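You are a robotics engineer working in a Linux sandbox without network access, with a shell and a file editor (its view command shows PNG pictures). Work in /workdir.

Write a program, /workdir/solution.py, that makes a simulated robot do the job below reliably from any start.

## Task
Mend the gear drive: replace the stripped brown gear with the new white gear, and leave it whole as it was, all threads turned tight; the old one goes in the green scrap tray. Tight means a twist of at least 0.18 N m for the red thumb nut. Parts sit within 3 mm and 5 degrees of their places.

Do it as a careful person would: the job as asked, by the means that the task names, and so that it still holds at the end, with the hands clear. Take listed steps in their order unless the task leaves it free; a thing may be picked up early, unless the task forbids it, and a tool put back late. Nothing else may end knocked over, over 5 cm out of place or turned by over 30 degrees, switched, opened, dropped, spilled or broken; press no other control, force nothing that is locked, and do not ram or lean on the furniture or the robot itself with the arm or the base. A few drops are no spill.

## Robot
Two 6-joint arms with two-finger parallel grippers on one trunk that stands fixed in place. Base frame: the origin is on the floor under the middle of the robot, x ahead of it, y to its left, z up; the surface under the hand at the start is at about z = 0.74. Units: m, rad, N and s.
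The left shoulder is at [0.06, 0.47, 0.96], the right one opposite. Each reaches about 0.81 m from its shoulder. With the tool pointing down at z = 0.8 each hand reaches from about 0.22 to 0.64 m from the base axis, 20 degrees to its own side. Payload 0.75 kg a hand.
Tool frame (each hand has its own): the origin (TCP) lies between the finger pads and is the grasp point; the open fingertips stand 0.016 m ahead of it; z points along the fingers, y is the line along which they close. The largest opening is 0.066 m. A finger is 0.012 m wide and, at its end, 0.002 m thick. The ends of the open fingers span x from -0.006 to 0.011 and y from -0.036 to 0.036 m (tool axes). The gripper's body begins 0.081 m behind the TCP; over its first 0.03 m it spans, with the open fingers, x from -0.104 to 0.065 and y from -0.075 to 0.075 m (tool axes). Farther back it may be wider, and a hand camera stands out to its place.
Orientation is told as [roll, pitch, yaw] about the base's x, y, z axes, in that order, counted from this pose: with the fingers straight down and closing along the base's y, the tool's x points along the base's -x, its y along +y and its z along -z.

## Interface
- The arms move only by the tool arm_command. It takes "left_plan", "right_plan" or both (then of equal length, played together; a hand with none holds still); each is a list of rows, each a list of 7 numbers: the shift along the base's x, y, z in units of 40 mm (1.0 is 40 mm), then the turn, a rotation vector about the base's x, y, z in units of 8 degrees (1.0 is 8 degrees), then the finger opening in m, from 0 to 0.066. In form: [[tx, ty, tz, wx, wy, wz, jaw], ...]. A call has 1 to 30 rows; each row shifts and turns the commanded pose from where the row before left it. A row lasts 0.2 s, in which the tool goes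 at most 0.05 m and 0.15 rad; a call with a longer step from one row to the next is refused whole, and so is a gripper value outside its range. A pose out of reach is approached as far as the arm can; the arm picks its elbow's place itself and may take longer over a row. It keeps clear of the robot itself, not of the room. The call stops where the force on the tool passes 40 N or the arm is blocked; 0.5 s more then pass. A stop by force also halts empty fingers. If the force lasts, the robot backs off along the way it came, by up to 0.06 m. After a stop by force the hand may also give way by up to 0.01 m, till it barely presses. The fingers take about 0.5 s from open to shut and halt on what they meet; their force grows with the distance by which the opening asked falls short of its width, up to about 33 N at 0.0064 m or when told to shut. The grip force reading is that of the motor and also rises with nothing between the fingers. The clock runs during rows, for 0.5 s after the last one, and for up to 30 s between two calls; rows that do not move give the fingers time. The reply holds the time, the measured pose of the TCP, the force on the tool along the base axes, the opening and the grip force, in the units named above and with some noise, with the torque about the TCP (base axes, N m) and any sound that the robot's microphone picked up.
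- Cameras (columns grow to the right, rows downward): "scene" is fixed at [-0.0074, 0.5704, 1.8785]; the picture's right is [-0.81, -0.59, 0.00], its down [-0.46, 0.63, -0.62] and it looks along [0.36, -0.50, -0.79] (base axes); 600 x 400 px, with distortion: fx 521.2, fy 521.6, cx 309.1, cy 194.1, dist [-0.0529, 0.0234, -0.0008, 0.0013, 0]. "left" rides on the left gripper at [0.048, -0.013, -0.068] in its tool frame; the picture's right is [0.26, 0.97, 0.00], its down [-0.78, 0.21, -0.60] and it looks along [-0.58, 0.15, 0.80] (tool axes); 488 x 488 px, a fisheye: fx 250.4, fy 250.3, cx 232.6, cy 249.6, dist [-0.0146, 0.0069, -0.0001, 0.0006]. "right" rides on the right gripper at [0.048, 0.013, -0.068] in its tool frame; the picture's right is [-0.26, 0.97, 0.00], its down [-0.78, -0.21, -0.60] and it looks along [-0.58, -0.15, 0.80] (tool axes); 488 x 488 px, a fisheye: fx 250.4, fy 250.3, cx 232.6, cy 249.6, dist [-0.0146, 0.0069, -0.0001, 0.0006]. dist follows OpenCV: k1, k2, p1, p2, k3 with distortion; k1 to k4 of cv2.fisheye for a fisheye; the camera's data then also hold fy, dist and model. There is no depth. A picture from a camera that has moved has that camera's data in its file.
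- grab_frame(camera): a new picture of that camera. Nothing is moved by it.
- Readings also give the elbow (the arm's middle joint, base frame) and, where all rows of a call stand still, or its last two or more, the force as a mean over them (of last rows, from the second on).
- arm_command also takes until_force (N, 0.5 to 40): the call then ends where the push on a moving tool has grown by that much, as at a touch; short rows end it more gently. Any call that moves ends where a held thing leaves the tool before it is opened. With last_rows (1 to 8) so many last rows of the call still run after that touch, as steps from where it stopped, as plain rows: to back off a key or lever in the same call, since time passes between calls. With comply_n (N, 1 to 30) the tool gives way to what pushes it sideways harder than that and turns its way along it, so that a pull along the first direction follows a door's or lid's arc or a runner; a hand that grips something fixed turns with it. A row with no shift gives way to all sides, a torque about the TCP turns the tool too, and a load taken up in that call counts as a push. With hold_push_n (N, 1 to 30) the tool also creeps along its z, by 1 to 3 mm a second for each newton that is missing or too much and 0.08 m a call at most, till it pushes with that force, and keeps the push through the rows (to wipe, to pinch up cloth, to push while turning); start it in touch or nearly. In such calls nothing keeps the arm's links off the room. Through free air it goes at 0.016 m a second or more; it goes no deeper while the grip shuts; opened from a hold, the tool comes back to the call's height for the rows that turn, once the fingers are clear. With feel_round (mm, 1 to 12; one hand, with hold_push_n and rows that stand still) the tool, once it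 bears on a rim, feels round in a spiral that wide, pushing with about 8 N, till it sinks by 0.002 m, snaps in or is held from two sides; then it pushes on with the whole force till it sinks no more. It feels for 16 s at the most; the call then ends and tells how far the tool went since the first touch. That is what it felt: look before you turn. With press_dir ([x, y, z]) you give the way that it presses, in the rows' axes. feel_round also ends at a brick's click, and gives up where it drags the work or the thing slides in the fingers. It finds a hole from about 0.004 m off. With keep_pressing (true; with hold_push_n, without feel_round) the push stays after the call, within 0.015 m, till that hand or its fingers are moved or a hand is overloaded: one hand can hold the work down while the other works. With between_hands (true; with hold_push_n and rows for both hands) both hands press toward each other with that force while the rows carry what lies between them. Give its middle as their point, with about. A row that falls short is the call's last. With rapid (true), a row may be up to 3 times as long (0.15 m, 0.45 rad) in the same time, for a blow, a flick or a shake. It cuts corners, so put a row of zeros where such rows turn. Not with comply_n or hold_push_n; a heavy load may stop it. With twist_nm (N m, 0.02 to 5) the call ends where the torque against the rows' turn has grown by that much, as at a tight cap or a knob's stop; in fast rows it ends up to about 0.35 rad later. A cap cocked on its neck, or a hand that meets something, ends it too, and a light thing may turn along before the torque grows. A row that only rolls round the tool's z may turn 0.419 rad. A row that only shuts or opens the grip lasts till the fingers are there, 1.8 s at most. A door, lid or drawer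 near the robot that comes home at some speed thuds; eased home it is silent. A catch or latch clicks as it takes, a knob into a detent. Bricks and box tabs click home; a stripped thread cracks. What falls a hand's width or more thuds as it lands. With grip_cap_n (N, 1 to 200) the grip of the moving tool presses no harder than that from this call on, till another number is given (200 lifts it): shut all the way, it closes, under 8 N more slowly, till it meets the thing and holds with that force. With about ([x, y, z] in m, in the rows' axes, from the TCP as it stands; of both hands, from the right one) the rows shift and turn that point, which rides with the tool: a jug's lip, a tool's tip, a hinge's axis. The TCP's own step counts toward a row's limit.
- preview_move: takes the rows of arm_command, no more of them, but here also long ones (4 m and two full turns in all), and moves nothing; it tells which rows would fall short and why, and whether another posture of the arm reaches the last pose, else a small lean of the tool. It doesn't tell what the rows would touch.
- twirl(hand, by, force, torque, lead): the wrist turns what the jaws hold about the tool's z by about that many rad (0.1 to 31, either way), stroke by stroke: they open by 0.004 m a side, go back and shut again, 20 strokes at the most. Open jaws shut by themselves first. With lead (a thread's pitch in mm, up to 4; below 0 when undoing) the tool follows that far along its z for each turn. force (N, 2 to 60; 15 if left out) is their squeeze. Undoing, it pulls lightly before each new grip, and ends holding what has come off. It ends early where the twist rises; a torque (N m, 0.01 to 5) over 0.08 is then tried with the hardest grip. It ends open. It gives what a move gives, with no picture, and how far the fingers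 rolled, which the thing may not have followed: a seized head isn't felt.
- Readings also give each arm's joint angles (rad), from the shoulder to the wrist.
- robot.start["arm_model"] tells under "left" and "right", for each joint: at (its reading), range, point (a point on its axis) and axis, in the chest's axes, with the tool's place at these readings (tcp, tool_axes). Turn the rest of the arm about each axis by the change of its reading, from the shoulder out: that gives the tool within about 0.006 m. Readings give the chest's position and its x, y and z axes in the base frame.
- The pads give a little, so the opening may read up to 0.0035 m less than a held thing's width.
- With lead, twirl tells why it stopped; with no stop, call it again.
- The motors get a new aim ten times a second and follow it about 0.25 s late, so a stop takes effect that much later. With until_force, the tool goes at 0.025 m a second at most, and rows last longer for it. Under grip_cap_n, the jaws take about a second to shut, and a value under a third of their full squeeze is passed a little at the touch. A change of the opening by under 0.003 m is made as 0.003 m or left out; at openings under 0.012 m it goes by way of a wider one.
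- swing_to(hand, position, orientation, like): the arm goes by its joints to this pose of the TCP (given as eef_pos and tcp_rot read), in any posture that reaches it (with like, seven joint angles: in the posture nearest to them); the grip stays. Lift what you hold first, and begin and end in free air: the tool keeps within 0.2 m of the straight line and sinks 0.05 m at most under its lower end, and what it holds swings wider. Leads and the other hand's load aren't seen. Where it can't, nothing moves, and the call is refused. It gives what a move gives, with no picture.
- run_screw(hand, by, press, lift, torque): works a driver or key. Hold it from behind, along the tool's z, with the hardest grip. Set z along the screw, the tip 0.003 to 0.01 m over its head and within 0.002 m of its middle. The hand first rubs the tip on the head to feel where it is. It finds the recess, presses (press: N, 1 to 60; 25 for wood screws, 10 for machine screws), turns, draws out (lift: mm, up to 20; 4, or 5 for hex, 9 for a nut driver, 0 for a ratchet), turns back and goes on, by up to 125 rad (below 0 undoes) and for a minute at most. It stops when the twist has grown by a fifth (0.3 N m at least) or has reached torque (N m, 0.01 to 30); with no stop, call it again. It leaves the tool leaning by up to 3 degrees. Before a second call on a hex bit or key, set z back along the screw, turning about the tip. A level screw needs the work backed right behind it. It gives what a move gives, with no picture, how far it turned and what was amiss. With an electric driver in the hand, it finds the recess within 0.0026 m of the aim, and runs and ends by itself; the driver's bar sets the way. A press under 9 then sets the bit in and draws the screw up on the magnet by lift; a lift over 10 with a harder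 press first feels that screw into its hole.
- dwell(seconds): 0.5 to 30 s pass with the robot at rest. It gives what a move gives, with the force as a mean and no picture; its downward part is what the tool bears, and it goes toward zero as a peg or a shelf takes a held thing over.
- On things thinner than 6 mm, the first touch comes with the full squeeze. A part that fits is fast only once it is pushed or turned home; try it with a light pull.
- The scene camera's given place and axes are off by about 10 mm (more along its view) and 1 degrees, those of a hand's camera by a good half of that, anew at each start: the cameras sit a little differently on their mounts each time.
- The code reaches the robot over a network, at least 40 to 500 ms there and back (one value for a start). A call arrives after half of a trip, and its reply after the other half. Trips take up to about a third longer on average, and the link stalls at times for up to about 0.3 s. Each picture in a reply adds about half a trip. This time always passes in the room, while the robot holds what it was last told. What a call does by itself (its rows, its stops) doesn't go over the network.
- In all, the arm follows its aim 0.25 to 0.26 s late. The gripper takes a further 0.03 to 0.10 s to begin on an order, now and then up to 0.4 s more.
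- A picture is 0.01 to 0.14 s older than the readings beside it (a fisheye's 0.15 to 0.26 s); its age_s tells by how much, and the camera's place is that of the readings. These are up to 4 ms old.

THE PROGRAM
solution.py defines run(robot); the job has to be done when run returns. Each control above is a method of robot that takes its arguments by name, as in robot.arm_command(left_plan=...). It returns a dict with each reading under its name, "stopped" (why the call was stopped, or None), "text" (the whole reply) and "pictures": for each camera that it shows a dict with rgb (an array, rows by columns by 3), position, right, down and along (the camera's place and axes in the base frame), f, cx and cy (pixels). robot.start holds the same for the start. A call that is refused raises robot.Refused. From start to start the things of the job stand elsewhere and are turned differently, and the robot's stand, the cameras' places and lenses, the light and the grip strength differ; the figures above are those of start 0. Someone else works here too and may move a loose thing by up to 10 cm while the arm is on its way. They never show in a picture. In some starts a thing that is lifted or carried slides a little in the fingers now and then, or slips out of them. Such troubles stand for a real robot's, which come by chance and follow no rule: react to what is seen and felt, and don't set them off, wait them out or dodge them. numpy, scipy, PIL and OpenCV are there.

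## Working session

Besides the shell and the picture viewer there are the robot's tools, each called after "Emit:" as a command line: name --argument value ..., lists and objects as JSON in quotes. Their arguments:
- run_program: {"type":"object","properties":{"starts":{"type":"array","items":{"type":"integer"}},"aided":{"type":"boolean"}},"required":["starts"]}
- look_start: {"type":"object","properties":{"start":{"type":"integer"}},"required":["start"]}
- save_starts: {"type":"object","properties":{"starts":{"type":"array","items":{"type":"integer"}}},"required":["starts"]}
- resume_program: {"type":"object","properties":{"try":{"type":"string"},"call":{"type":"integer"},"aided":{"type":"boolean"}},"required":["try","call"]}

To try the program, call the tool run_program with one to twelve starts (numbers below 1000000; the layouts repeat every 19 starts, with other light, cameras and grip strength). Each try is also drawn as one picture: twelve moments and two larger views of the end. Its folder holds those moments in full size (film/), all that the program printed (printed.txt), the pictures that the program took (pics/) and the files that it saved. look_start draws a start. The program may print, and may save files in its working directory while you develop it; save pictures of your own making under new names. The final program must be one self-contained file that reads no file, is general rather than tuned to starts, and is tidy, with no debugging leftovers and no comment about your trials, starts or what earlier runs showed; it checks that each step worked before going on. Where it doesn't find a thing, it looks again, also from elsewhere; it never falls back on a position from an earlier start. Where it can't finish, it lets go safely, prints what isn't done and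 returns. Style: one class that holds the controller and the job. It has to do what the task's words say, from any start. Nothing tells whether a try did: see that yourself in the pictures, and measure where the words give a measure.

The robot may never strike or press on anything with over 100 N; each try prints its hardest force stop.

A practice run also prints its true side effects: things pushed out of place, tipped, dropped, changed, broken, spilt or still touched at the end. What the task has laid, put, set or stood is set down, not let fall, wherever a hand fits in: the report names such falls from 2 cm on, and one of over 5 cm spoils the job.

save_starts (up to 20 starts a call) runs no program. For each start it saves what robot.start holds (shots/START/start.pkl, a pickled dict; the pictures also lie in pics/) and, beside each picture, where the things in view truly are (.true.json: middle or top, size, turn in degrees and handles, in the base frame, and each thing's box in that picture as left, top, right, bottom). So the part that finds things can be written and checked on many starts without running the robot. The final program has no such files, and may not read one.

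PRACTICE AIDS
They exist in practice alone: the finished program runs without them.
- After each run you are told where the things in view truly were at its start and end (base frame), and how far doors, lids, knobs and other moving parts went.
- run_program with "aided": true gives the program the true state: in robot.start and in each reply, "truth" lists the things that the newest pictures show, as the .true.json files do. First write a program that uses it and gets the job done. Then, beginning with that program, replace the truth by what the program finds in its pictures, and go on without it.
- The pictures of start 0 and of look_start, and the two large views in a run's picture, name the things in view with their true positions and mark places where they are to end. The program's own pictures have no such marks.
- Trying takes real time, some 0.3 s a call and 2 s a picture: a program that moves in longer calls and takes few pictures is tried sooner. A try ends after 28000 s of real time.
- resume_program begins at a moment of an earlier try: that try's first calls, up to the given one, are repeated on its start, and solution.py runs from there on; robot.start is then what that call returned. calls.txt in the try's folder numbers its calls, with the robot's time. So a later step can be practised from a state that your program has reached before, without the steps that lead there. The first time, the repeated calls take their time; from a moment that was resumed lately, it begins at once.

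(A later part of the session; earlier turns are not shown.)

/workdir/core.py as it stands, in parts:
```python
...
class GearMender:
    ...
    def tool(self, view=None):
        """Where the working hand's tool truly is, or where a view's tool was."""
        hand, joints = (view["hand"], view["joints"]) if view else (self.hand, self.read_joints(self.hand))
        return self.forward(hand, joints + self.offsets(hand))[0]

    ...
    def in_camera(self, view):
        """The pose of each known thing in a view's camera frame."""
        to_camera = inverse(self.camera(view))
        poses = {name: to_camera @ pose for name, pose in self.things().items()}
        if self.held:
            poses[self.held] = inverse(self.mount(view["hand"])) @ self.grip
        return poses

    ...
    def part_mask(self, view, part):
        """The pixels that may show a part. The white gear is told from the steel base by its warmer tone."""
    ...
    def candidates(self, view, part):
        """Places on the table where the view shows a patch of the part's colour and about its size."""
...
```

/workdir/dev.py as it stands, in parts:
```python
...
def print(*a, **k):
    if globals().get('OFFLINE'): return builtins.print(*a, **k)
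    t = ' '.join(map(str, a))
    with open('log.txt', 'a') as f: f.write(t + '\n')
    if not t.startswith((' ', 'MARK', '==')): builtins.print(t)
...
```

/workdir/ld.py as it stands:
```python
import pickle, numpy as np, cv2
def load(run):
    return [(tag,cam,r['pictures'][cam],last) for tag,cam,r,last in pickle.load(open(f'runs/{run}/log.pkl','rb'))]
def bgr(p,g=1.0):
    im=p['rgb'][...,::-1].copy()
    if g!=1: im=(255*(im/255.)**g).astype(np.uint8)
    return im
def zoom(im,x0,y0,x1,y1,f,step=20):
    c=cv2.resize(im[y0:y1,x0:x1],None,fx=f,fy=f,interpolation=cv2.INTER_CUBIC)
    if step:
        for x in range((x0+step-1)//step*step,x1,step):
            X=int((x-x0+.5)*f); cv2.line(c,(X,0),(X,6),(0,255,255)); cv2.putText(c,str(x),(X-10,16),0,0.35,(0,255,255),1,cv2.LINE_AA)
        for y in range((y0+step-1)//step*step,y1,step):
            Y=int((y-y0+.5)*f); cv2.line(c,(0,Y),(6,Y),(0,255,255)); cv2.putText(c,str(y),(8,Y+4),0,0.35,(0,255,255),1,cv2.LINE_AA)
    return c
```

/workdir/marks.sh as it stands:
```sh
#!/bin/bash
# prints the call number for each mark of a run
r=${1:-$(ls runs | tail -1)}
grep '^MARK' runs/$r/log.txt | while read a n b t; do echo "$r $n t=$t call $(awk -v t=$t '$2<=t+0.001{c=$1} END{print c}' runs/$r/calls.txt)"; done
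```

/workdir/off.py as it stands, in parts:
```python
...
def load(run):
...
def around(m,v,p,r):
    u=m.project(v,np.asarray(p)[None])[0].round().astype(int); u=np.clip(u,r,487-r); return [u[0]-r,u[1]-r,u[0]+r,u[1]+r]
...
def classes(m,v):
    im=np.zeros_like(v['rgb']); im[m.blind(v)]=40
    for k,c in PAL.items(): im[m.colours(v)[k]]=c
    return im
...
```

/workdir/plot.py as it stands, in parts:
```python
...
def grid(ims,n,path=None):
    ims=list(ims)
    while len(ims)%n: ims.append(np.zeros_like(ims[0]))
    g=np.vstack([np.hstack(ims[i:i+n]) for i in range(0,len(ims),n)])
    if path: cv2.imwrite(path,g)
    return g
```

```bash
cd /workdir && cat sheet.py fs.py ed.py r.sh res.py 2>/dev/null | head -90; for s in 2; do echo "--- $s"; tail -45 runs/017_start$s/log.txt | cut -c1-200; done
```

```text
import sys,pickle,cv2,numpy as np
from plot import grid
from ld import bgr,zoom
# sheet.py run idx,idx,... [x0,y0,x1,y1] [zoom] [cols] [gamma]
V=pickle.load(open(f'runs/{sys.argv[1]}/views.pkl','rb')); print(len(V),'views')
ix=[int(i) for i in sys.argv[2].split(',')] if sys.argv[2]!='all' else range(len(V))
b=[int(i) for i in sys.argv[3].split(',')] if len(sys.argv)>3 else [40,0,440,360]
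f=float(sys.argv[4]) if len(sys.argv)>4 else 1; n=int(sys.argv[5]) if len(sys.argv)>5 else 4; g=float(sys.argv[6]) if len(sys.argv)>6 else 0.8
ims=[]
for i in ix:
    im=zoom(bgr(V[i][0],g),*b,f,step=20 if f>=2 else 0); cv2.putText(im,str(i),(25,35),0,0.7,(255,0,255),2); ims.append(im)
grid(ims,n,'v/a.png')
"""fs.py run fitnumbers [x0,y0,x1,y1] [zoom] [cols]: sheet of drawn fits"""
import sys,glob,cv2
from plot import grid
run=sys.argv[1]; ns=[int(a) for a in sys.argv[2].split(',')]
b=[int(a) for a in sys.argv[3].split(',')] if len(sys.argv)>3 else [0,0,488,488]
z=float(sys.argv[4]) if len(sys.argv)>4 else 1; cols=int(sys.argv[5]) if len(sys.argv)>5 else 3
ims=[]
for n in ns:
    im=cv2.imread(glob.glob(f'runs/{run}/fits/{n:03d}_*')[0])[2*b[1]:2*b[3],2*b[0]:2*b[2]]
    im=((im/255.)**0.75*255).astype('uint8')
    im=cv2.resize(im,None,fx=z/2,fy=z/2,interpolation=cv2.INTER_CUBIC if z>2 else cv2.INTER_AREA); cv2.putText(im,str(n),(5,20),0,.7,(255,0,255),2); ims.append(im)
grid(ims,cols,'v/a.png')
"""tiny editing helpers: from ed import *; rep(..); between(..); save()"""
class _S: s=open('/workdir/core.py').read()
def rep(a,b,n=1):
    assert _S.s.count(a)>=1,a
    assert n==0 or _S.s.count(a)==n,(a,_S.s.count(a))
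    _S.s=_S.s.replace(a,b)
def between(a,b,new):
    assert _S.s.count(a)==1,(a,_S.s.count(a))
    i=_S.s.index(a); j=_S.s.index(b,i); _S.s=_S.s[:i]+new+_S.s[j:]
def save(): open('/workdir/core.py','w').write(_S.s)
#!/bin/bash
# r.sh run mark firststep
cd /workdir; sed -e "s/RUN/$1/; s/MARK/$2/; s/FROM/$3/" res.py > res_.py; ./b.sh res_.py; ./marks.sh $1 | grep " $2 "
def run(robot):
    m = Dev.restore(robot, '/workdir/runs/RUN/mark_MARK.pkl')
    def job():
        for part, where in STEPS[FROM:]:
            m.bring(part, where)
        m.leave()
    guarded(m, job)
--- 2
   rolled yaw -2.00 t 450.8 right [ -1.6 -22.3  68.1]  F [7.0, 6.0, -0.3] Mz 0.1 g 0.0244 32.8 T [0.424, -0.059, 0.826] -132.0 0
   open t 451.8 right [ -1.3 -22.1  67.9]  F [5.1, 3.4, -3.9] Mz 0.03 g 0.0403 0.1 T [0.424, -0.059, 0.826] -132.0 0
     settle [-0.3  0.8 -0.4  0.4 -0.1  0.1] -> [-0.3  0.8 -0.4] 0.0s
   shut t 456.6 right [ -3.2 -20.7  68.8]  F [8.5, 10.8, -0.2] Mz -0.09 g 0.0244 33.1 T [0.424, -0.059, 0.826] -131.0 0
   rolled yaw -2.00 t 465.5 right [ -1.6 -21.8  67.6]  F [5.0, 4.4, -0.3] Mz 0.11 g 0.0244 32.9 T [0.424, -0.059, 0.825] -102.0 0
   before pull t 465.5 right [ -1.6 -21.8  67.6]  F [5.0, 4.4, -0.3] Mz 0.11 g 0.0244 32.9 T [0.424, -0.059, 0.825] -102.0 0
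     play [0. 0. 7. 0. 0. 0.] t 466.6 right [ -1.7 -21.9  67.7]  F [3.8, 4.2, -7.6] Mz 0.1 g 0.0244 33.1 T [0.424, -0.059, 0.825] -102.0 0
     play [-0. -0. -7. -0. -0. -0.] t 467.4 right [ -1.6 -21.8  67.5]  F [9.6, 9.0, 0.2] Mz 0.07 g 0.0244 32.7 T [0.424, -0.059, 0.825] -102.0 0
   after pull False t 467.4 right [ -1.6 -21.8  67.5]  F [9.6, 9.0, 0.2] Mz 0.07 g 0.0244 32.7 T [0.424, -0.059, 0.825] -102.0 0
   open t 468.2 right [ -1.1 -20.5  67.6]  F [4.3, 3.9, -2.3] Mz 0.0 g 0.0403 0.2 T [0.424, -0.059, 0.825] -102.0 0
     settle [-1.4  1.6 -0.1  0.6 -0.  -0. ] -> [-0.4  0.2 -0.1] 1.2s
   shut t 474.5 right [ -2.9 -20.8  67.6]  F [2.3, 3.5, -0.4] Mz -0.14 g 0.0244 32.8 T [0.424, -0.059, 0.825] -102.0 0
   rolled yaw -2.00 t 482.5 right [ -1.4 -21.7  66.5]  F [6.1, 5.0, -0.1] Mz 0.15 g 0.0244 32.5 T [0.424, -0.059, 0.824] -72.0 0
   open t 483.6 right [ -0.8 -22.4  65. ]  F [6.8, 5.9, -1.9] Mz 0.08 g 0.0403 0.0 T [0.424, -0.059, 0.824] -72.0 0
     settle [-0.4  0.3 -0.2  0.1 -0.   0.4] -> [-0.4  0.3 -0.2] 0.0s
   shut t 488.4 right [ -3.2 -20.8  66.4]  F [2.1, 3.5, 1.1] Mz -0.11 g 0.0244 32.7 T [0.424, -0.059, 0.824] -71.0 0
   rolled yaw -2.00 t 496.9 right [ -1.5 -22.2  65.7]  F [8.2, 7.5, -0.2] Mz 0.09 g 0.0244 32.5 T [0.424, -0.059, 0.823] -42.0 0
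   open t 497.9 right [ -0.6 -22.5  65.7]  F [4.1, 2.9, -3.0] Mz 0.07 g 0.0403 0.0 T [0.424, -0.059, 0.823] -42.0 0
     settle [-0.2 -1.1  0.2 -0.4 -0.   0.2] -> [-0.2 -1.1  0.2] 0.0s
   shut t 502.9 right [ -2.2 -20.1  65.4]  F [10.9, 12.0, -0.1] Mz -0.04 g 0.0244 32.8 T [0.424, -0.059, 0.823] -42.0 0
   rolled yaw -2.00 t 510.1 right [ -1.  -21.2  64.4]  F [11.4, 11.5, 0.1] Mz 0.17 g 0.0244 32.5 T [0.424, -0.059, 0.822] -12.0 0
   open t 511.4 right [ -0.9 -22.1  65.9]  F [5.7, 6.2, -2.2] Mz 0.07 g 0.0403 0.2 T [0.424, -0.059, 0.822] -12.0 0
     settle [ 1.5 -0.3  1.7 -0.1 -0.3  0.3] -> [ 1.3 -0.1  1. ] 3.8s
   shut t 520.0 right [ -3.7 -21.2  63.6]  F [9.2, 8.9, -0.4] Mz -0.09 g 0.0244 32.6 T [0.424, -0.059, 0.822] -12.0 0
   rolled yaw -2.01 t 527.6 right [ -1.8 -22.8  62.9]  F [10.5, 9.3, 0.6] Mz 0.13 g 0.0244 33.2 T [0.424, -0.059, 0.821] 17.0 0
   open t 528.7 right [ -3.8 -20.8  63.3]  F [7.0, 6.5, -2.5] Mz 0.09 g 0.0403 0.1 T [0.424, -0.059, 0.821] 17.0 0
     settle [-1.1  2.1 -1.4  0.4  0.3 -0.1] -> [-2.1 -1.2 -2.5] 3.7s
   shut t 537.3 right [ -0.8 -19.2  66.2]  F [-6.4, -6.7, 1.8] Mz 0.03 g 0.0244 33.0 T [0.424, -0.059, 0.821] 17.0 0
   STOP t 543.4 stopped in row 15 (right hand): the torque grew by the amount asked; the commanded pose is now the measured on
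   rolled yaw -0.19 t 543.4 right [  0.5 -18.3  65.3]  F [-5.9, -6.0, -1.6] Mz -0.37 g 0.0241 33.4 T [0.424, -0.059, 0.821] 153.0 0
   open t 544.4 right [  0.7 -18.6  65.3]  F [-2.5, -3.0, -0.4] Mz -0.12 g 0.0403 0.1 T [0.424, -0.059, 0.821] 153.0 0
     settle [ 1.2  0.1  3.4  0.7 -0.1 -0.6] -> [ 0.7 -0.6  1.1] 1.2s
   shut t 547.7 right [  2.8 -18.9  62.2]  F [7.8, 9.0, 0.4] Mz 0.27 g 0.0241 33.0 T [0.424, -0.059, 0.821] 153.0 0
     play [ 0.   0.   0.   0.   0.  -3.4] t 549.1 right [  2.6 -19.   62.1]  F [11.4, 11.8, 0.2] Mz 0.39 g 0.0241 33.0 T [0.424, -0.059, 0.821] 151.0 0
     play [ 0.   0.   0.   0.   0.  -3.4] t 550.6 right [  2.4 -19.2  62.2]  F [4.8, 5.0, 0.0] Mz 0.4 g 0.0244 32.9 T [0.424, -0.059, 0.821] 149.0 0
     play [ 0.   0.   0.   0.   0.  -3.4] t 552.0 right [  2.4 -19.3  62.2]  F [11.0, 11.2, 0.1] Mz 0.37 g 0.0244 32.8 T [0.424, -0.059, 0.821] 147.0 0
     play [ 0.   0.   0.   0.   0.  -3.4] t 553.4 right [  2.3 -19.4  62.2]  F [3.0, 2.1, -0.3] Mz 0.47 g 0.0244 33.0 T [0.424, -0.059, 0.821] 144.0 0
   open t 554.5 right [  3.2 -19.   63.3]  F [5.8, 5.9, -2.9] Mz 0.07 g 0.0403 0.0 T [0.424, -0.059, 0.821] 144.0 0
    fit 74 v47 nut n=67 share=0.74 [-0.  -0.   0.6  0.  -0.   0. ]
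   = nut mid [ 0.4235 -0.0588  0.8209] tilt 0 iou 0.93 share 0.74  T [0.424, -0.059, 0.821] 144.0 0
== brown tray
MARK brown_tray t 556.5
Giving up: the brown gear was not found.
Not done: the brown gear is not known to be in the scrap tray.
MARK end t 622.0
```

```bash
cd /workdir && ls runs/017_start2 | head -30; cat runs/017_start2/printed.txt | tail -8
```

```text
calls.txt
film
film.png
fits
log.txt
mark_black_seat.pkl
mark_black_table.pkl
mark_bridge_seat.pkl
mark_bridge_table.pkl
mark_brown_tray.pkl
mark_end.pkl
mark_nut_seat.pkl
mark_nut_table.pkl
mark_screw.pkl
mark_unscrew.pkl
mark_white_seat.pkl
moves.pkl
pics
printed.txt
solution.py
views.pkl
Giving up: the brown gear was not found.
Not done: the brown gear is not known to be in the scrap tray.
```

```bash
cd /workdir && cat > t15.py <<'E'
from off import *
import sys
run=sys.argv[1]; L=load(run)
print(len(L))
for i,(m,v) in enumerate(L):
    if i<int(sys.argv[2]): continue
    c=m.candidates(v,'brown')
    print(i,v['hand'],m.tool(v)[:3,3].round(3),[(p.round(3),round(s,2)) for p,s in c], list(m.loose))
E
python t15.py 017_start2 47; python sheet.py 017_start2 48,49,50 0,0,488,488 1 3
```

```text
63
47 right [ 0.428 -0.059  0.877] [] ['tray', 'brown']
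48 left [0.547 0.066 0.942] [] []
49 left [0.513 0.116 0.96 ] [] []
50 right [ 0.512 -0.111  0.952] [] []
51 left [0.333 0.103 0.955] [(array([0.281, 0.186, 0.759]), np.float64(0.77))] []
52 left [0.253 0.171 0.855] [] []
53 left [0.299 0.212 0.849] [(array([0.266, 0.199, 0.759]), np.float64(0.63))] []
54 left [0.531 0.3   0.954] [(array([0.477, 0.178, 0.759]), np.float64(0.37)), (array([0.706, 0.175, 0.759]), np.float64(0.28))] []
55 left [0.653 0.166 0.838] [] []
56 left [0.678 0.223 0.832] [(array([0.689, 0.17 , 0.759]), np.float64(0.2))] []
57 left [0.453 0.155 0.857] [] []
58 left [0.488 0.212 0.848] [] []
59 right [ 0.334 -0.1    0.956] [] []
60 right [ 0.532 -0.301  0.96 ] [] []
61 left [0.334 0.3   0.957] [] []
62 right [ 0.331 -0.297  0.955] [] []
63 views
```

View /workdir/v/a.png

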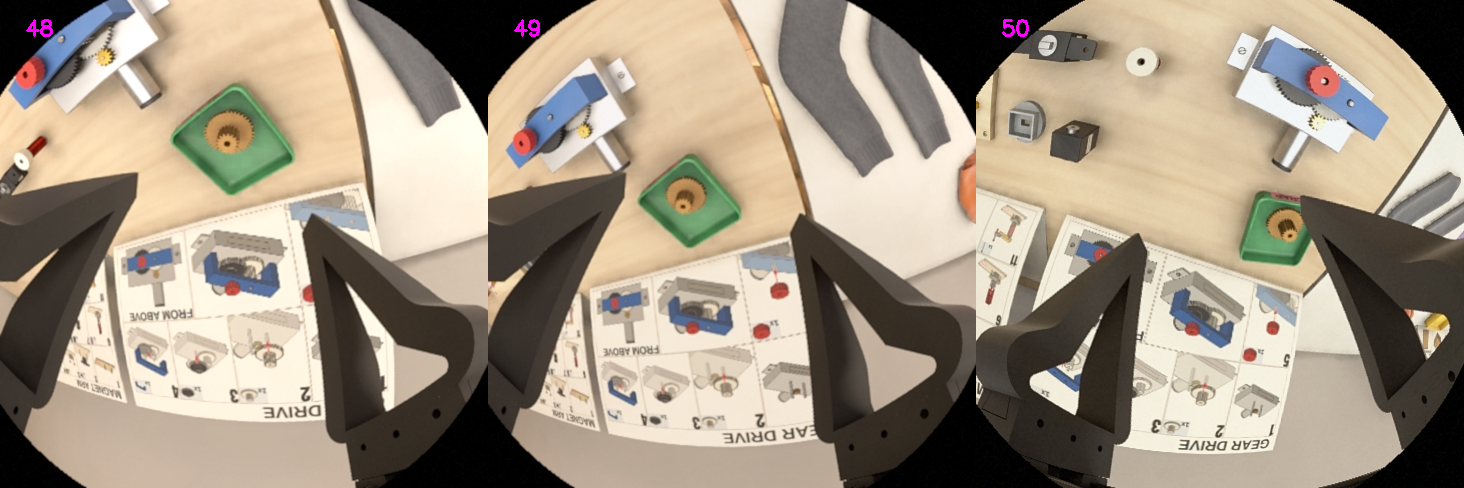

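```bash
cd /workdir && for s in 6 18 13; do echo "--- $s"; awk '/== white seat/{p=1} p' runs/017_start$s/log.txt | grep -v "settle\|grip merits" | head -34 | cut -c1-170; done
```

```text
--- 6
== white seat
MARK white_seat t 331.5
  plan white->seat 0.5s ('right', (0, 0, 0.02), 'z', array([ 0.13,  0.15, -0.98]), 'y', array([-0.77,  0.63,  0.  ]), 0.557)
    fit 54 v31 white n=137 share=0.57 [-0.7 -1.4 -0.2 -0.   0.   0. ]
   = white mid [0.3732 0.0371 0.7538] tilt 0 iou 0.92 share 0.57  T [0.369, 0.038, 0.756] -35.0 0
    fit 55 v32 white n=127 share=0.58 [ 0.4 -0.3 -0.3 -0.  -0.   0. ]
   = white mid [0.373  0.0376 0.7535] tilt 0 iou 0.94 share 0.58  T [0.369, 0.038, 0.756] -35.0 0
   shut t 345.7 right [-52.8 129.6  -2.5]  F [-0.3, 0.0, 3.0] Mz -0.06 g 0.018 32.8 
  aim seat [ 0.426  -0.0733  0.7676] tilt 0 z [ 0.05  0.19 -0.98] grip [ 1.6 -0.   8. ] pitch 11.4
    fit 56 v33 held n=87 share=0.00 
  aim seat [ 0.426  -0.0733  0.7676] tilt 0 z [ 0.05  0.19 -0.98] grip [ 1.6 -0.   8. ] pitch 11.4
   open t 361.4 right [ 1.5 19.3 27.5]  F [-1.0, -1.1, 5.3] Mz -0.05 g 0.034 0.0 
    fit 57 v34 white n=132 share=0.57 [-0.3  0.1  1.8 -0.   0.   0. ]
   = white mid [ 0.4257 -0.0732  0.7862] tilt 0 iou 0.41 share 0.57  T [0.424, -0.071, 0.786] -11.0 0
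Mishap: the white gear is not where it was expected.
    fit 58 v36 white n=110 share=0.32 [ 3.5  0.1 -0.4 -2.3 -0.5  0. ]
    fit 59 v37 white n=117 share=0.21 [-0.  -0.8 -0.4  0.5  0.3 -0. ]
   = white mid [ 0.4262 -0.0951  0.8092] tilt 158 iou 0.64 share 0.27 merit 0.90 T [0.424, -0.071, 0.786] -11.0 0
    fit 60 v36 white n=118 share=0.33 [ 2.9  1.8 -1.8 -0.9 -1.   0. ]
    fit 61 v37 white n=109 share=0.17 [ 0.3  0.4  0.3 -0.1  0.2 -0. ]
   = white mid [ 0.4256 -0.0918  0.811 ] tilt 145 iou 0.65 share 0.25 merit 0.89 T [0.424, -0.071, 0.786] -11.0 0
    fit 62 v36 white n=109 share=0.32 [-3.8 -0.3 -0.3  0.1  3.2 -0. ]
    fit 63 v37 white n=111 share=0.23 [ 0.2 -0.  -0.1  0.2 -0.5 -0. ]
   = white mid [ 0.4309 -0.0971  0.8134] tilt 153 iou 0.65 share 0.28 merit 0.92 T [0.424, -0.071, 0.786] -11.0 0
    fit 64 v36 white n=102 share=0.28 [-1.6  1.5 -1.5  1.6  0.9  0. ]
    fit 65 v37 white n=117 share=0.19 [ 0.2  0.4  0.8 -0.4  0.   0. ]
   = white mid [ 0.4271 -0.0934  0.8129] tilt 167 iou 0.66 share 0.24 merit 0.88 T [0.424, -0.071, 0.786] -11.0 0
    fit 66 v36 white n=110 share=0.34 [-4.8  0.9 -0.1  2.7  3.4 -0. ]
    fit 67 v37 white n=117 share=0.22 [ 0.2  0.7 -0.5 -0.7 -0.2 -0. ]
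   = white mid [ 0.4255 -0.0952  0.8091] tilt 161 iou 0.64 share 0.28 merit 0.91 T [0.424, -0.071, 0.786] -11.0 0
    fit 68 v36 white n=118 share=0.33 [ 1.8  2.2 -0.2  0.3 -3.1  0. ]
    fit 69 v37 white n=118 share=0.19 [ 0.1  0.1  0.1 -0.4 -0.1 -0. ]
   = white mid [ 0.4308 -0.0902  0.8131] tilt 132 iou 0.66 share 0.26 merit 0.91 T [0.424, -0.071, 0.786] -11.0 0
    fit 70 v36 white n=130 share=0.38 [-2.8  0.9  0.8  3.5  7.3 -0.1]
--- 18
== white seat
MARK white_seat t 317.6
  plan white->seat 0.2s ('left', (0, 0, 0.02), 'z', array([-0., -0., -1.]), 'y', array([ 0.84,  0.55, -0.  ]), 0.414)
    fit 56 v34 white n=135 share=0.62 [-0.5 -0.4 -0.3  0.   0.   0. ]
   = white mid [0.2965 0.1345 0.7554] tilt 0 iou 0.95 share 0.62  T [0.299, 0.132, 0.756] 145.0 0
    fit 57 v35 white n=128 share=0.58 [-0.5 -0.2 -0.3  0.   0.1  0. ]
   = white mid [0.297  0.1344 0.7551] tilt 0 iou 0.95 share 0.58  T [0.299, 0.132, 0.756] 145.0 0
   shut t 330.6 left [-120.2   69.1   -0.6]  F [-3.1, 7.8, 2.8] Mz -0.08 g 0.0181 32.7 
  aim seat [0.4208 0.0822 0.7695] tilt 0 z [ 0.  0. -1.] grip [ 4.2 -0.  10.7] pitch 0.1
    fit 58 v36 held n=95 share=0.00 
  aim seat [0.4208 0.0822 0.7695] tilt 0 z [ 0.  0. -1.] grip [ 4.2 -0.  10.7] pitch 0.1
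   open t 347.1 left [ 3.5 14.9 29.5]  F [-1.2, 2.3, -0.7] Mz -0.01 g 0.0343 0.1 
    fit 59 v37 white n=121 share=0.59 [-0.6  0.7  2.   0.   0.1 -0. ]
   = white mid [0.4202 0.0828 0.7884] tilt 0 iou 0.25 share 0.59  T [0.424, 0.079, 0.786] 142.0 0
Mishap: the white gear is not where it was expected.
    fit 60 v40 white n=145 share=0.18 [-0.4 -2.1 -0.5 -5.5  0.6  0. ]
    fit 61 v41 white n=158 share=0.23 [ 0.5  0.4  0.1  0.4 -0.1  0. ]
   = white mid [ 0.473  -0.0806  0.7766] tilt 70 iou 0.50 share 0.21 merit 0.58 T [0.424, 0.079, 0.786] 142.0 0
    fit 62 v40 white n=162 share=0.29 [-0.5  0.8 -0.7  2.2  2.3  0. ]
    fit 63 v41 white n=139 share=0.24 [ 0.2  0.1  0.7 -0.1  0.  -0. ]
   = white mid [ 0.47   -0.0856  0.7728] tilt 117 iou 0.48 share 0.26 merit 0.49 T [0.424, 0.079, 0.786] 142.0 0
    fit 64 v40 white n=152 share=0.25 [-0.  -1.1 -0.8 -5.6 -0.6  0. ]
    fit 65 v41 white n=146 share=0.21 [-0.3 -0.2 -0.1  0.   0.1  0. ]
   = white mid [ 0.4735 -0.0789  0.7701] tilt 73 iou 0.50 share 0.23 merit 0.73 T [0.424, 0.079, 0.786] 142.0 0
    fit 66 v40 white n=151 share=0.33 [ 0.   0.4  3.6 -0.5  0.1  0. ]
    fit 67 v41 white n=136 share=0.14 [-0.1  0.  -0.1 -0.1  0.1 -0. ]
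   = white mid [ 0.4672 -0.0777  0.7636] tilt 93 iou 0.51 share 0.23 merit 0.74 T [0.424, 0.079, 0.786] 142.0 0
    fit 68 v40 white n=135 share=0.16 [ 1.3 -2.2  1.5 -1.7 -1.2 -0. ]
    fit 69 v41 white n=162 share=0.19 [ 1.4  0.4 -1.8 -0.4 -0.6 -0. ]
   = white mid [ 0.4715 -0.0912  0.777 ] tilt 100 iou 0.48 share 0.18 merit 0.41 T [0.424, 0.079, 0.786] 142.0 0
    fit 70 v40 white n=162 share=0.29 [ 0.1  1.2 -2.2  3.2 -1.7 -0. ]
    fit 71 v41 white n=142 share=0.24 [ 0.1  0.   0.5  0.1  0.  -0. ]
   = white mid [ 0.4703 -0.0849  0.7715] tilt 118 iou 0.48 share 0.27 merit 0.51 T [0.424, 0.079, 0.786] 142.0 0
    fit 72 v40 white n=149 share=0.30 [ 1.   3.2  1.9  9.  -3.5  0. ]
--- 13
== white seat
MARK white_seat t 337.0
  plan white->seat 0.4s ('left', (0, 0, 0.02), 'z', array([ 0.05, -0.08, -1.  ]), 'y', array([ 0.83,  0.57, -0.  ]), 0.419)
    fit 54 v30 white n=135 share=0.16 [ 4.5  1.   0.  -0.  -0.   0. ]
   = white mid [0.3258 0.1194 0.7506] tilt 0 iou 0.01 share 0.16  T [0.334, 0.069, 0.756] 99.0 0
Mishap: the white gear is not where it was expected.
    fit 55 v32 white n=124 share=0.58 [ 0.6 -1.1 -3.   1.   1.9  1.6]
    fit 56 v33 white n=129 share=0.63 [-0.4  1.5 -0.2  0.4  0.3  0.1]
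   = white mid [0.3319 0.0745 0.7484] tilt 23 iou 0.93 share 0.60 merit 1.32 T [0.334, 0.069, 0.756] 99.0 0
    fit 57 v32 white n=122 share=0.59 [ 4.8 -0.7 -0.6 -3.8 -8.5  0. ]
    fit 58 v33 white n=119 share=0.51 [ 0.2  0.4 -0.4  0.8  0.2 -0. ]
   = white mid [0.3329 0.0748 0.7345] tilt 175 iou 0.86 share 0.55 merit 1.02 T [0.334, 0.069, 0.756] 99.0 0
    fit 59 v32 white n=118 share=0.59 [ 2.3  0.  -1.1 -1.4  0.9  0. ]
    fit 60 v33 white n=120 share=0.44 [-0.7 -0.2  0.3 -1.3  0.4  0. ]
   = white mid [0.3378 0.0717 0.7345] tilt 151 iou 0.90 share 0.51 merit 1.00 T [0.334, 0.069, 0.756] 99.0 0
    fit 61 v32 white n=120 share=0.57 [ 1.1 -3.6 -0.6 -9.  -1.1  0.1]
    fit 62 v33 white n=119 share=0.48 [ 0.2  0.1  0.  -0.2 -0.3 -0. ]
   = white mid [0.3329 0.0741 0.7346] tilt 170 iou 0.87 share 0.52 merit 1.00 T [0.334, 0.069, 0.756] 99.0 0
    fit 63 v32 white n=121 share=0.52 [-2.   1.   0.2  3.9  1.6 -0.1]
    fit 64 v33 white n=121 share=0.40 [-0.1 -1.   0.1 -0.1  1.   0.1]
   = white mid [0.3338 0.0749 0.7349] tilt 175 iou 0.89 share 0.46 merit 0.97 T [0.334, 0.069, 0.756] 99.0 0
    fit 65 v32 white n=122 share=0.51 [-0.  -2.2 -0.8 -1.8  4.1 -0. ]
    fit 66 v33 white n=121 share=0.44 [-0.3  1.   0.5  0.7  0.4 -0. ]
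   = white mid [0.334  0.0683 0.7366] tilt 147 iou 0.90 share 0.48 merit 1.00 T [0.334, 0.069, 0.756] 99.0 0
    fit 67 v32 white n=138 share=0.66 [-0.7 -0.8 -1.9 -0.1 -2.1  0.1]
    fit 68 v33 white n=138 share=0.62 [ 0.2  1.1  0.2  0.1 -0.1  0.1]
   = white mid [0.3347 0.0722 0.7537] tilt 3 iou 0.94 share 0.64 merit 1.59 T [0.334, 0.069, 0.756] 99.0 0
    fit 69 v32 white n=138 share=0.64 [ 0.2 -0.6 -0.1  0.   0.   0. ]
    fit 70 v33 white n=137 share=0.58 [-0.1  0.9 -0.1 -0.   0.   0. ]
   = white mid [0.3347 0.0724 0.7543] tilt 0 iou 0.95 share 0.61 merit 1.62 T [0.334, 0.069, 0.756] 99.0 0
  plan white->seat 0.4s ('left', (0, 0, 0.02), 'z', array([ 0.07, -0.07, -1.  ]), 'y', array([0.75, 0.66, 0.  ]), 0.466)
    fit 71 v34 white n=136 share=0.60 [-0.  -0.1 -0.2  0.1  0.1 -0. ]
   = white mid [0.3346 0.0725 0.7542] tilt 0 iou 0.95 share 0.60  T [0.334, 0.069, 0.756] 99.0 0
    fit 72 v35 white n=127 share=0.63 [ 0.2 -0.1 -0.2  0.   0.  -0. ]
```

```bash
cd /workdir && cat > t16.py <<'E'
from off import *
import sys,re
ims=[]
for run in sys.argv[1:]:
    L=load(run)
    for i,(m,v) in enumerate(L):
        if 'white' in m.seated and m.held is None and 'black' not in m.seated:
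            P=m.in_camera(v)['white']; b=around(m,v,P[:3,3],90)
            im=zoom(bgr(v,1.0),*b,1.6,step=0); cv2.putText(im,f'{run[9:]}:{i}',(5,20),0,.6,(255,0,255),2)
            mk=m.part_mask(v,'white'); c=classes(m,v); c[mk>0]=(0,255,255)
            w=np.clip((v['warmth']+0.7)/0.8*255,0,255).astype(np.uint8)
            ims+=[im,zoom(c,*b,1.6,step=0),zoom(cv2.applyColorMap(w,cv2.COLORMAP_JET),*b,1.6,step=0)]
            break
grid(ims,6,'v/a.png')
E
python t16.py 017_start6 017_start18 017_start2 017_start3 017_start5 017_start7 017_start8 017_start9
```

```text
(no output)
```

View /workdir/v/a.png

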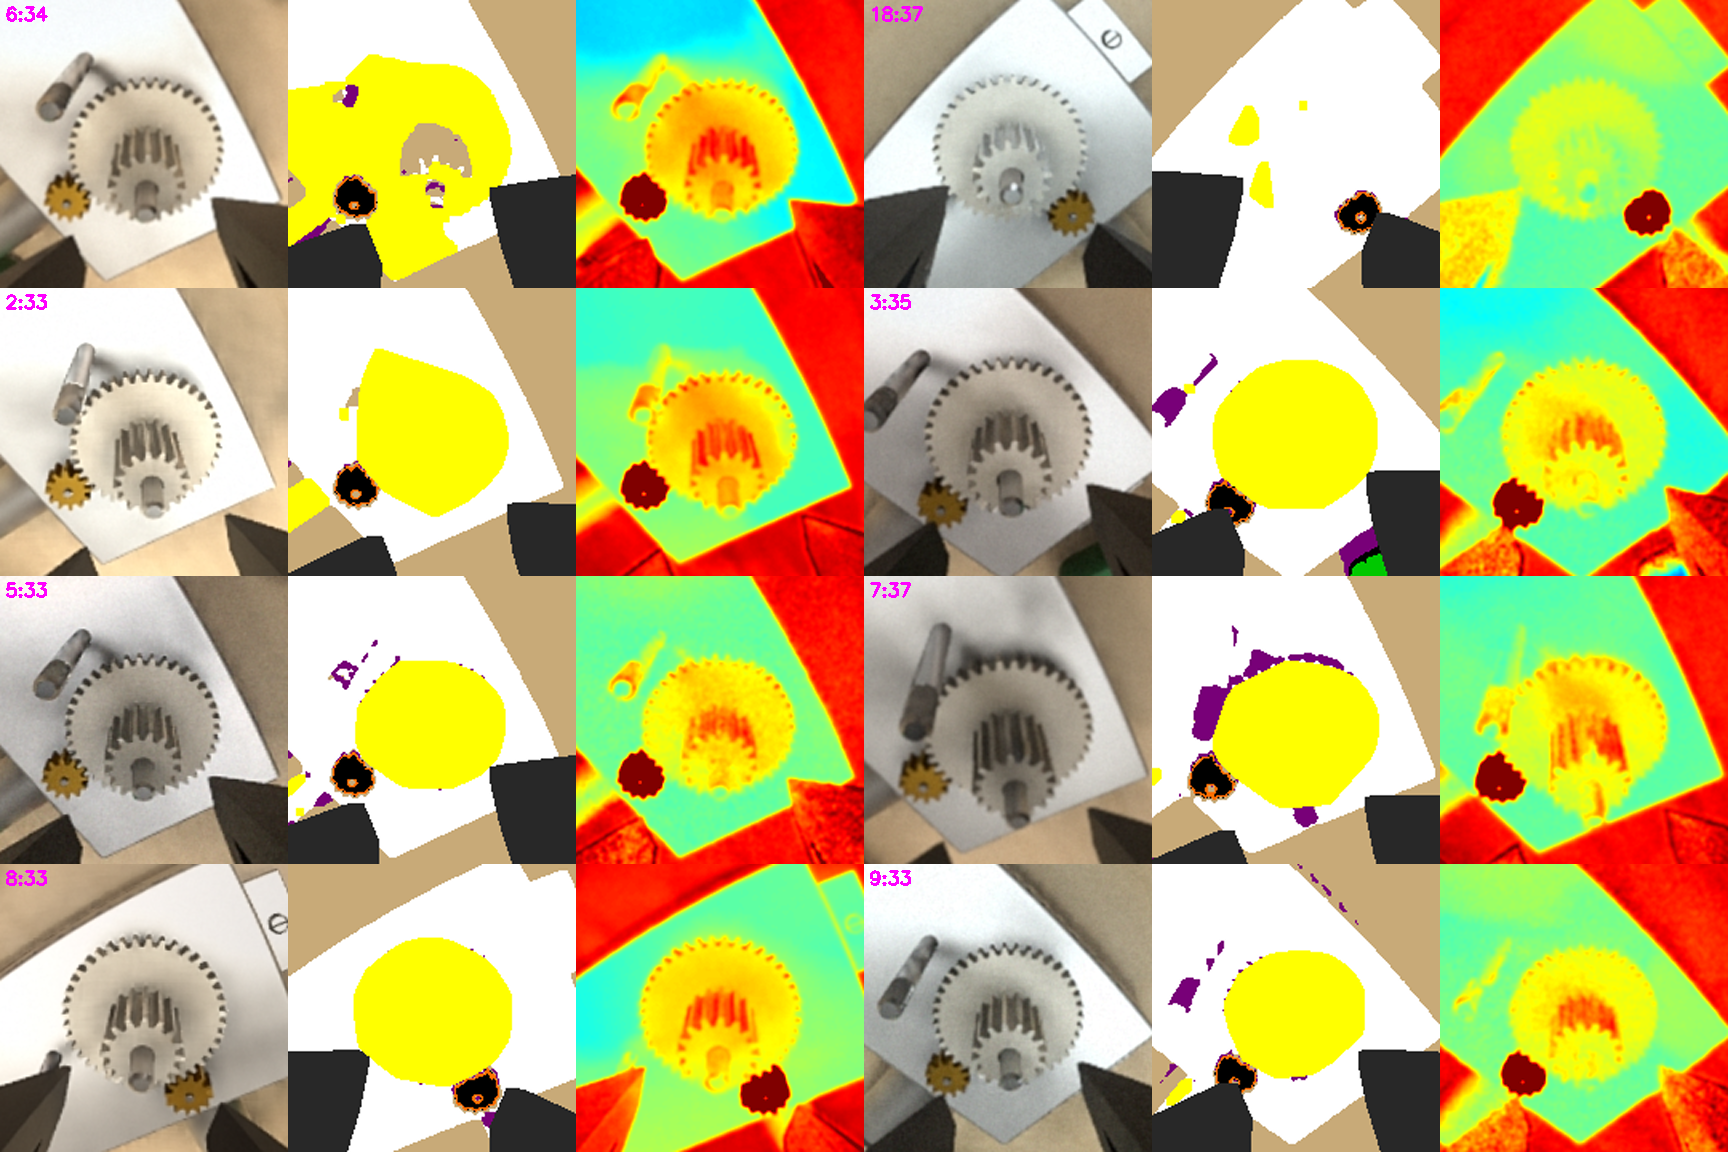

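```bash
cd /workdir && echo "--- 10"; grep -v "settle\|grip merits" runs/017_start10/log.txt | awk '/== nut table/{p=1} p' | head -30 | cut -c1-190; echo "--- 11";  grep -v "settle\|grip merits" runs/017_start11/log.txt | grep -B7 -A8 Mishap | cut -c1-190; echo "--- 7"; grep -B9 -A9 Mishap runs/017_start7/log.txt | cut -c1-190;  echo "--- 8"; grep -B7 -A6 Mishap runs/017_start8/log.txt | cut -c1-190
```

```text
--- 10
== nut table
MARK nut_table t 56.4
MARK unscrew t 56.4
    fit 37 v18 drive n=206 share=0.15 [-1.6 -0.1 -0.7 -0.   0.1 -0. ]
    fit 38 v18 nut n=67 share=0.11 [-0.2  0.  -2.4 -0.  -0.  -0. ]
   = nut mid [ 0.4251 -0.0163  0.8181] tilt 0 iou 0.42 share 0.11  T [0.424, -0.009, 0.821] -90.0 0
Mishap: the red thumb nut is not where it was expected.
    fit 39 v40 nut n=66 share=0.18 [ 0.5 -1.   0.2 -2.2  0.4 -0. ]
    fit 40 v41 nut n=67 share=0.08 [-0.3 -0.1  0.2  0.1  0.3 -0. ]
   = nut mid [ 0.5469 -0.6577  0.837 ] tilt 57 iou 0.57 share 0.13 merit -0.96 T [0.424, -0.009, 0.821] -90.0 0
    fit 41 v40 nut n=66 share=0.17 [-1.3  2.7  1.4 -2.  -0.3  0.1]
    fit 42 v41 nut n=67 share=0.03 [-0.   0.  -0.   0.   0.1 -0. ]
   = nut mid [ 0.549  -0.6563  0.8339] tilt 5 iou 0.53 share 0.10 merit -1.05 T [0.424, -0.009, 0.821] -90.0 0
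    fit 43 v40 nut n=65 share=0.11 [-0.4  0.5 -0.2 -0.8 -1.   0. ]
    fit 44 v41 nut n=66 share=0.09 [ 0.  -0.   0.   0.4 -0.3  0. ]
   = nut mid [ 0.549  -0.6615  0.8334] tilt 53 iou 0.54 share 0.10 merit -0.96 T [0.424, -0.009, 0.821] -90.0 0
    fit 45 v40 nut n=65 share=0.16 [-0.9 -1.8 -1.2  2.9 -1.6  0.1]
    fit 46 v41 nut n=65 share=0.07 [-0.  -0.1 -0.3  0.2 -0.2 -0. ]
   = nut mid [ 0.5463 -0.6571  0.8312] tilt 13 iou 0.53 share 0.11 merit -0.95 T [0.424, -0.009, 0.821] -90.0 0
    fit 47 v40 nut n=65 share=0.18 [-2.   0.9 -0.8 -1.1 -1.6  0.1]
    fit 48 v41 nut n=67 share=0.03 [-0.1 -0.  -0.2  0.   0.3 -0. ]
   = nut mid [ 0.5457 -0.655   0.8345] tilt 3 iou 0.56 share 0.10 merit -1.04 T [0.424, -0.009, 0.821] -90.0 0
    fit 49 v40 nut n=101 share=0.14 [ 0.1  1.  -0.2  0.6  0.2 -0. ]
    fit 50 v41 nut n=99 share=0.09 [-0.1 -0.5 -0.3 -0.3  0.   0. ]
   = nut mid [ 0.5478 -0.6595  0.8364] tilt 163 iou 0.55 share 0.11 merit -1.03 T [0.424, -0.009, 0.821] -90.0 0
   STOP t 167.1 stopped in row 3 (right hand): the force on the tool passed its limit at 40 N (the readings are from after the
Mishap: the hand met something.
Giving up: the red thumb nut was not found.
Not done: the red thumb nut is not known to be fitted in its place.
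Not done: the blue bridge is not known to be fitted in its place.
--- 11
    fit 63 v39 black n=122 share=0.58 [-0.7 -0.2  1.  -0.  -0.   0. ]
   = black mid [ 0.4282 -0.0642  0.7871] tilt 0 iou 0.95 share 0.58  T [0.424, -0.059, 0.787] -90.0 0
== bridge seat
MARK bridge_seat t 388.9
  plan bridge->seat 0.0s ('right', (0, 0, 0.04), 'z', array([ 0., -0., -1.]), 'y', array([-0.26,  0.97, -0.  ]), 0.448)
    fit 64 v40 bridge n=113 share=0.07 [-5.6 -4.2  0.1 -0.  -0.  -4.2]
   = bridge mid [ 0.4026 -0.1846  0.7611] tilt 0 iou 0.00 share 0.07  T [0.295, -0.158, 0.761] 14.0 0
Mishap: the blue bridge is not where it was expected.
    fit 65 v42 bridge n=138 share=0.82 [ 1.3 -1.7 -0.1 -2.2 -0.4  0.5]
    fit 66 v43 bridge n=150 share=0.60 [-1.6 -0.1  1.4 -0.4 -0.2 -0.1]
   = bridge mid [ 0.2988 -0.1586  0.759 ] tilt 10 iou 0.84 share 0.71 merit 1.50 T [0.295, -0.158, 0.761] 14.0 0
    fit 67 v42 bridge n=140 share=0.77 [-6.7 -1.1  0.2 -0.  -0.   0.4]
    fit 68 v43 bridge n=109 share=0.86 [-1.3  0.5 -0.1  0.  -0.1  0. ]
   = bridge mid [ 0.2988 -0.1624  0.7605] tilt 0 iou 0.82 share 0.81 merit 1.70 T [0.295, -0.158, 0.761] 14.0 0
    fit 69 v42 bridge n=150 share=0.46 [-0.9 -0.6 -0.4 -0.6  0.6 -1.1]
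    fit 70 v43 bridge n=157 share=0.12 [-0.   1.4  0.5  1.7 -0.1  0.1]
--- 7
   grip merits [1.58 1.38 1.28 1.31 1.24 1.17 0.71] slid 0.3 swung 3.6
    fit 60 v34 held n=92 share=0.00 
  aim seat [ 0.4286 -0.0202  0.768 ] tilt 0 z [ 0.04  0.15 -0.99] grip [ 2.9 -0.2  9.3] pitch 8.9
   grip merits [1.33 1.15 1.03 1.08 1.06 0.95 1.  ] slid 0.1 swung 0.2
    fit 61 v35 held n=92 share=0.00 
  aim seat [ 0.4286 -0.0202  0.768 ] tilt 0 z [ 0.04  0.15 -0.99] grip [ 2.9 -0.2  9.3] pitch 8.9
     settle [ 1.1  2.6  0.1  0.7 -0.4  0. ] -> [-0.3  0.2  0. ] 3.6s
   STOP t 300.0 stopped in row 5 (right hand): the force on the tool changed by as much as was asked; the commanded pose now l
   STOP t 302.4 stopped in row 7 (right hand): the force on the tool changed by as much as was asked; the commanded pose now l
Mishap: the white gear did not go all the way down.
  aim seat [ 0.4286 -0.0202  0.768 ] tilt 0 z [ 0.04  0.15 -0.99] grip [ 2.9 -0.2  9.3] pitch 8.9
   grip merits [1.27 1.21 1.18 0.99 1.09 0.91 0.96 0.6 ] slid 2.1 swung 9.7
    fit 62 v36 held n=92 share=0.00 
  aim seat [ 0.4286 -0.0202  0.768 ] tilt 0 z [ 0.08  0.31 -0.95] grip [ 2.8 -0.3  7.2] pitch 18.7
     settle [ 0.3  1.5  2.   0.3  0.1 -0.1] -> [ 0.1  0.8 -0.8] 1.2s
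   open t 317.2 right [ 0.9 20.5 27.7]  F [0.5, 0.5, 5.5] Mz -0.07 g 0.0341 0.0 
    fit 63 v37 white n=114 share=0.61 [ 0.3 -0.3  1.5  0.   0.1 -0. ]
   = white mid [ 0.429  -0.0204  0.7863] tilt 0 iou 0.94 share 0.61  T [0.424, -0.021, 0.786] 157.0 0
== black seat
--- 8
   rolled yaw -2.04 t 541.0 right [ -1.6 -20.8  64.6]  F [8.3, 10.2, 0.7] Mz 0.11 g 0.0242 33.1 T [0.424, -0.009, 0.822] 79.0 0
   open t 542.1 right [ -1.8 -21.1  64.7]  F [11.1, 13.8, -2.0] Mz 0.12 g 0.0402 0.1 T [0.424, -0.009, 0.822] 79.0 0
     settle [ 1.3  0.9  1.6  0.1 -0.1  0.1] -> [ 0.3  0.2 -1. ] 2.7s
   shut t 549.8 right [ -3.1 -20.5  64.3]  F [6.0, 11.3, 6.5] Mz -0.12 g 0.0242 32.5 T [0.424, -0.009, 0.822] 79.0 0
   STOP t 556.1 stopped in row 16 (right hand): the torque grew by the amount asked; the commanded pose is now the measured on
   rolled yaw -0.50 t 556.1 right [  3.1 -20.1  63.7]  F [6.8, 9.6, 1.7] Mz -0.38 g 0.0242 33.5 T [0.424, -0.009, 0.821] -164.0 0
   open t 557.2 right [  2.6 -19.7  63.7]  F [-0.1, 1.1, -0.4] Mz -0.09 g 0.0402 0.1 T [0.424, -0.009, 0.821] -164.0 0
Mishap: the hand is held off its place.
MARK screw t 563.9
    fit 70 v47 drive n=206 share=0.85 [-0.2 -0.   0.3 -0.  -0.1 -0. ]
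    fit 71 v47 nut n=66 share=0.83 [ 0.   0.1  0.2 -0.  -0.   0. ]
   = nut mid [ 0.4266 -0.0082  0.8196] tilt 0 iou 0.92 share 0.83  T [0.424, -0.009, 0.821] -164.0 0
     settle [ -2.3  -3.4 -11.2   0.5  -0.6  -0.1] -> [0.6 0.2 2. ] 2.6s
   shut t 577.7 right [ -3.9 -20.8  61.1]  F [13.9, 19.8, -0.6] Mz -0.08 g 0.0246 33.3 T [0.424, -0.009, 0.821] -164.0 0
```

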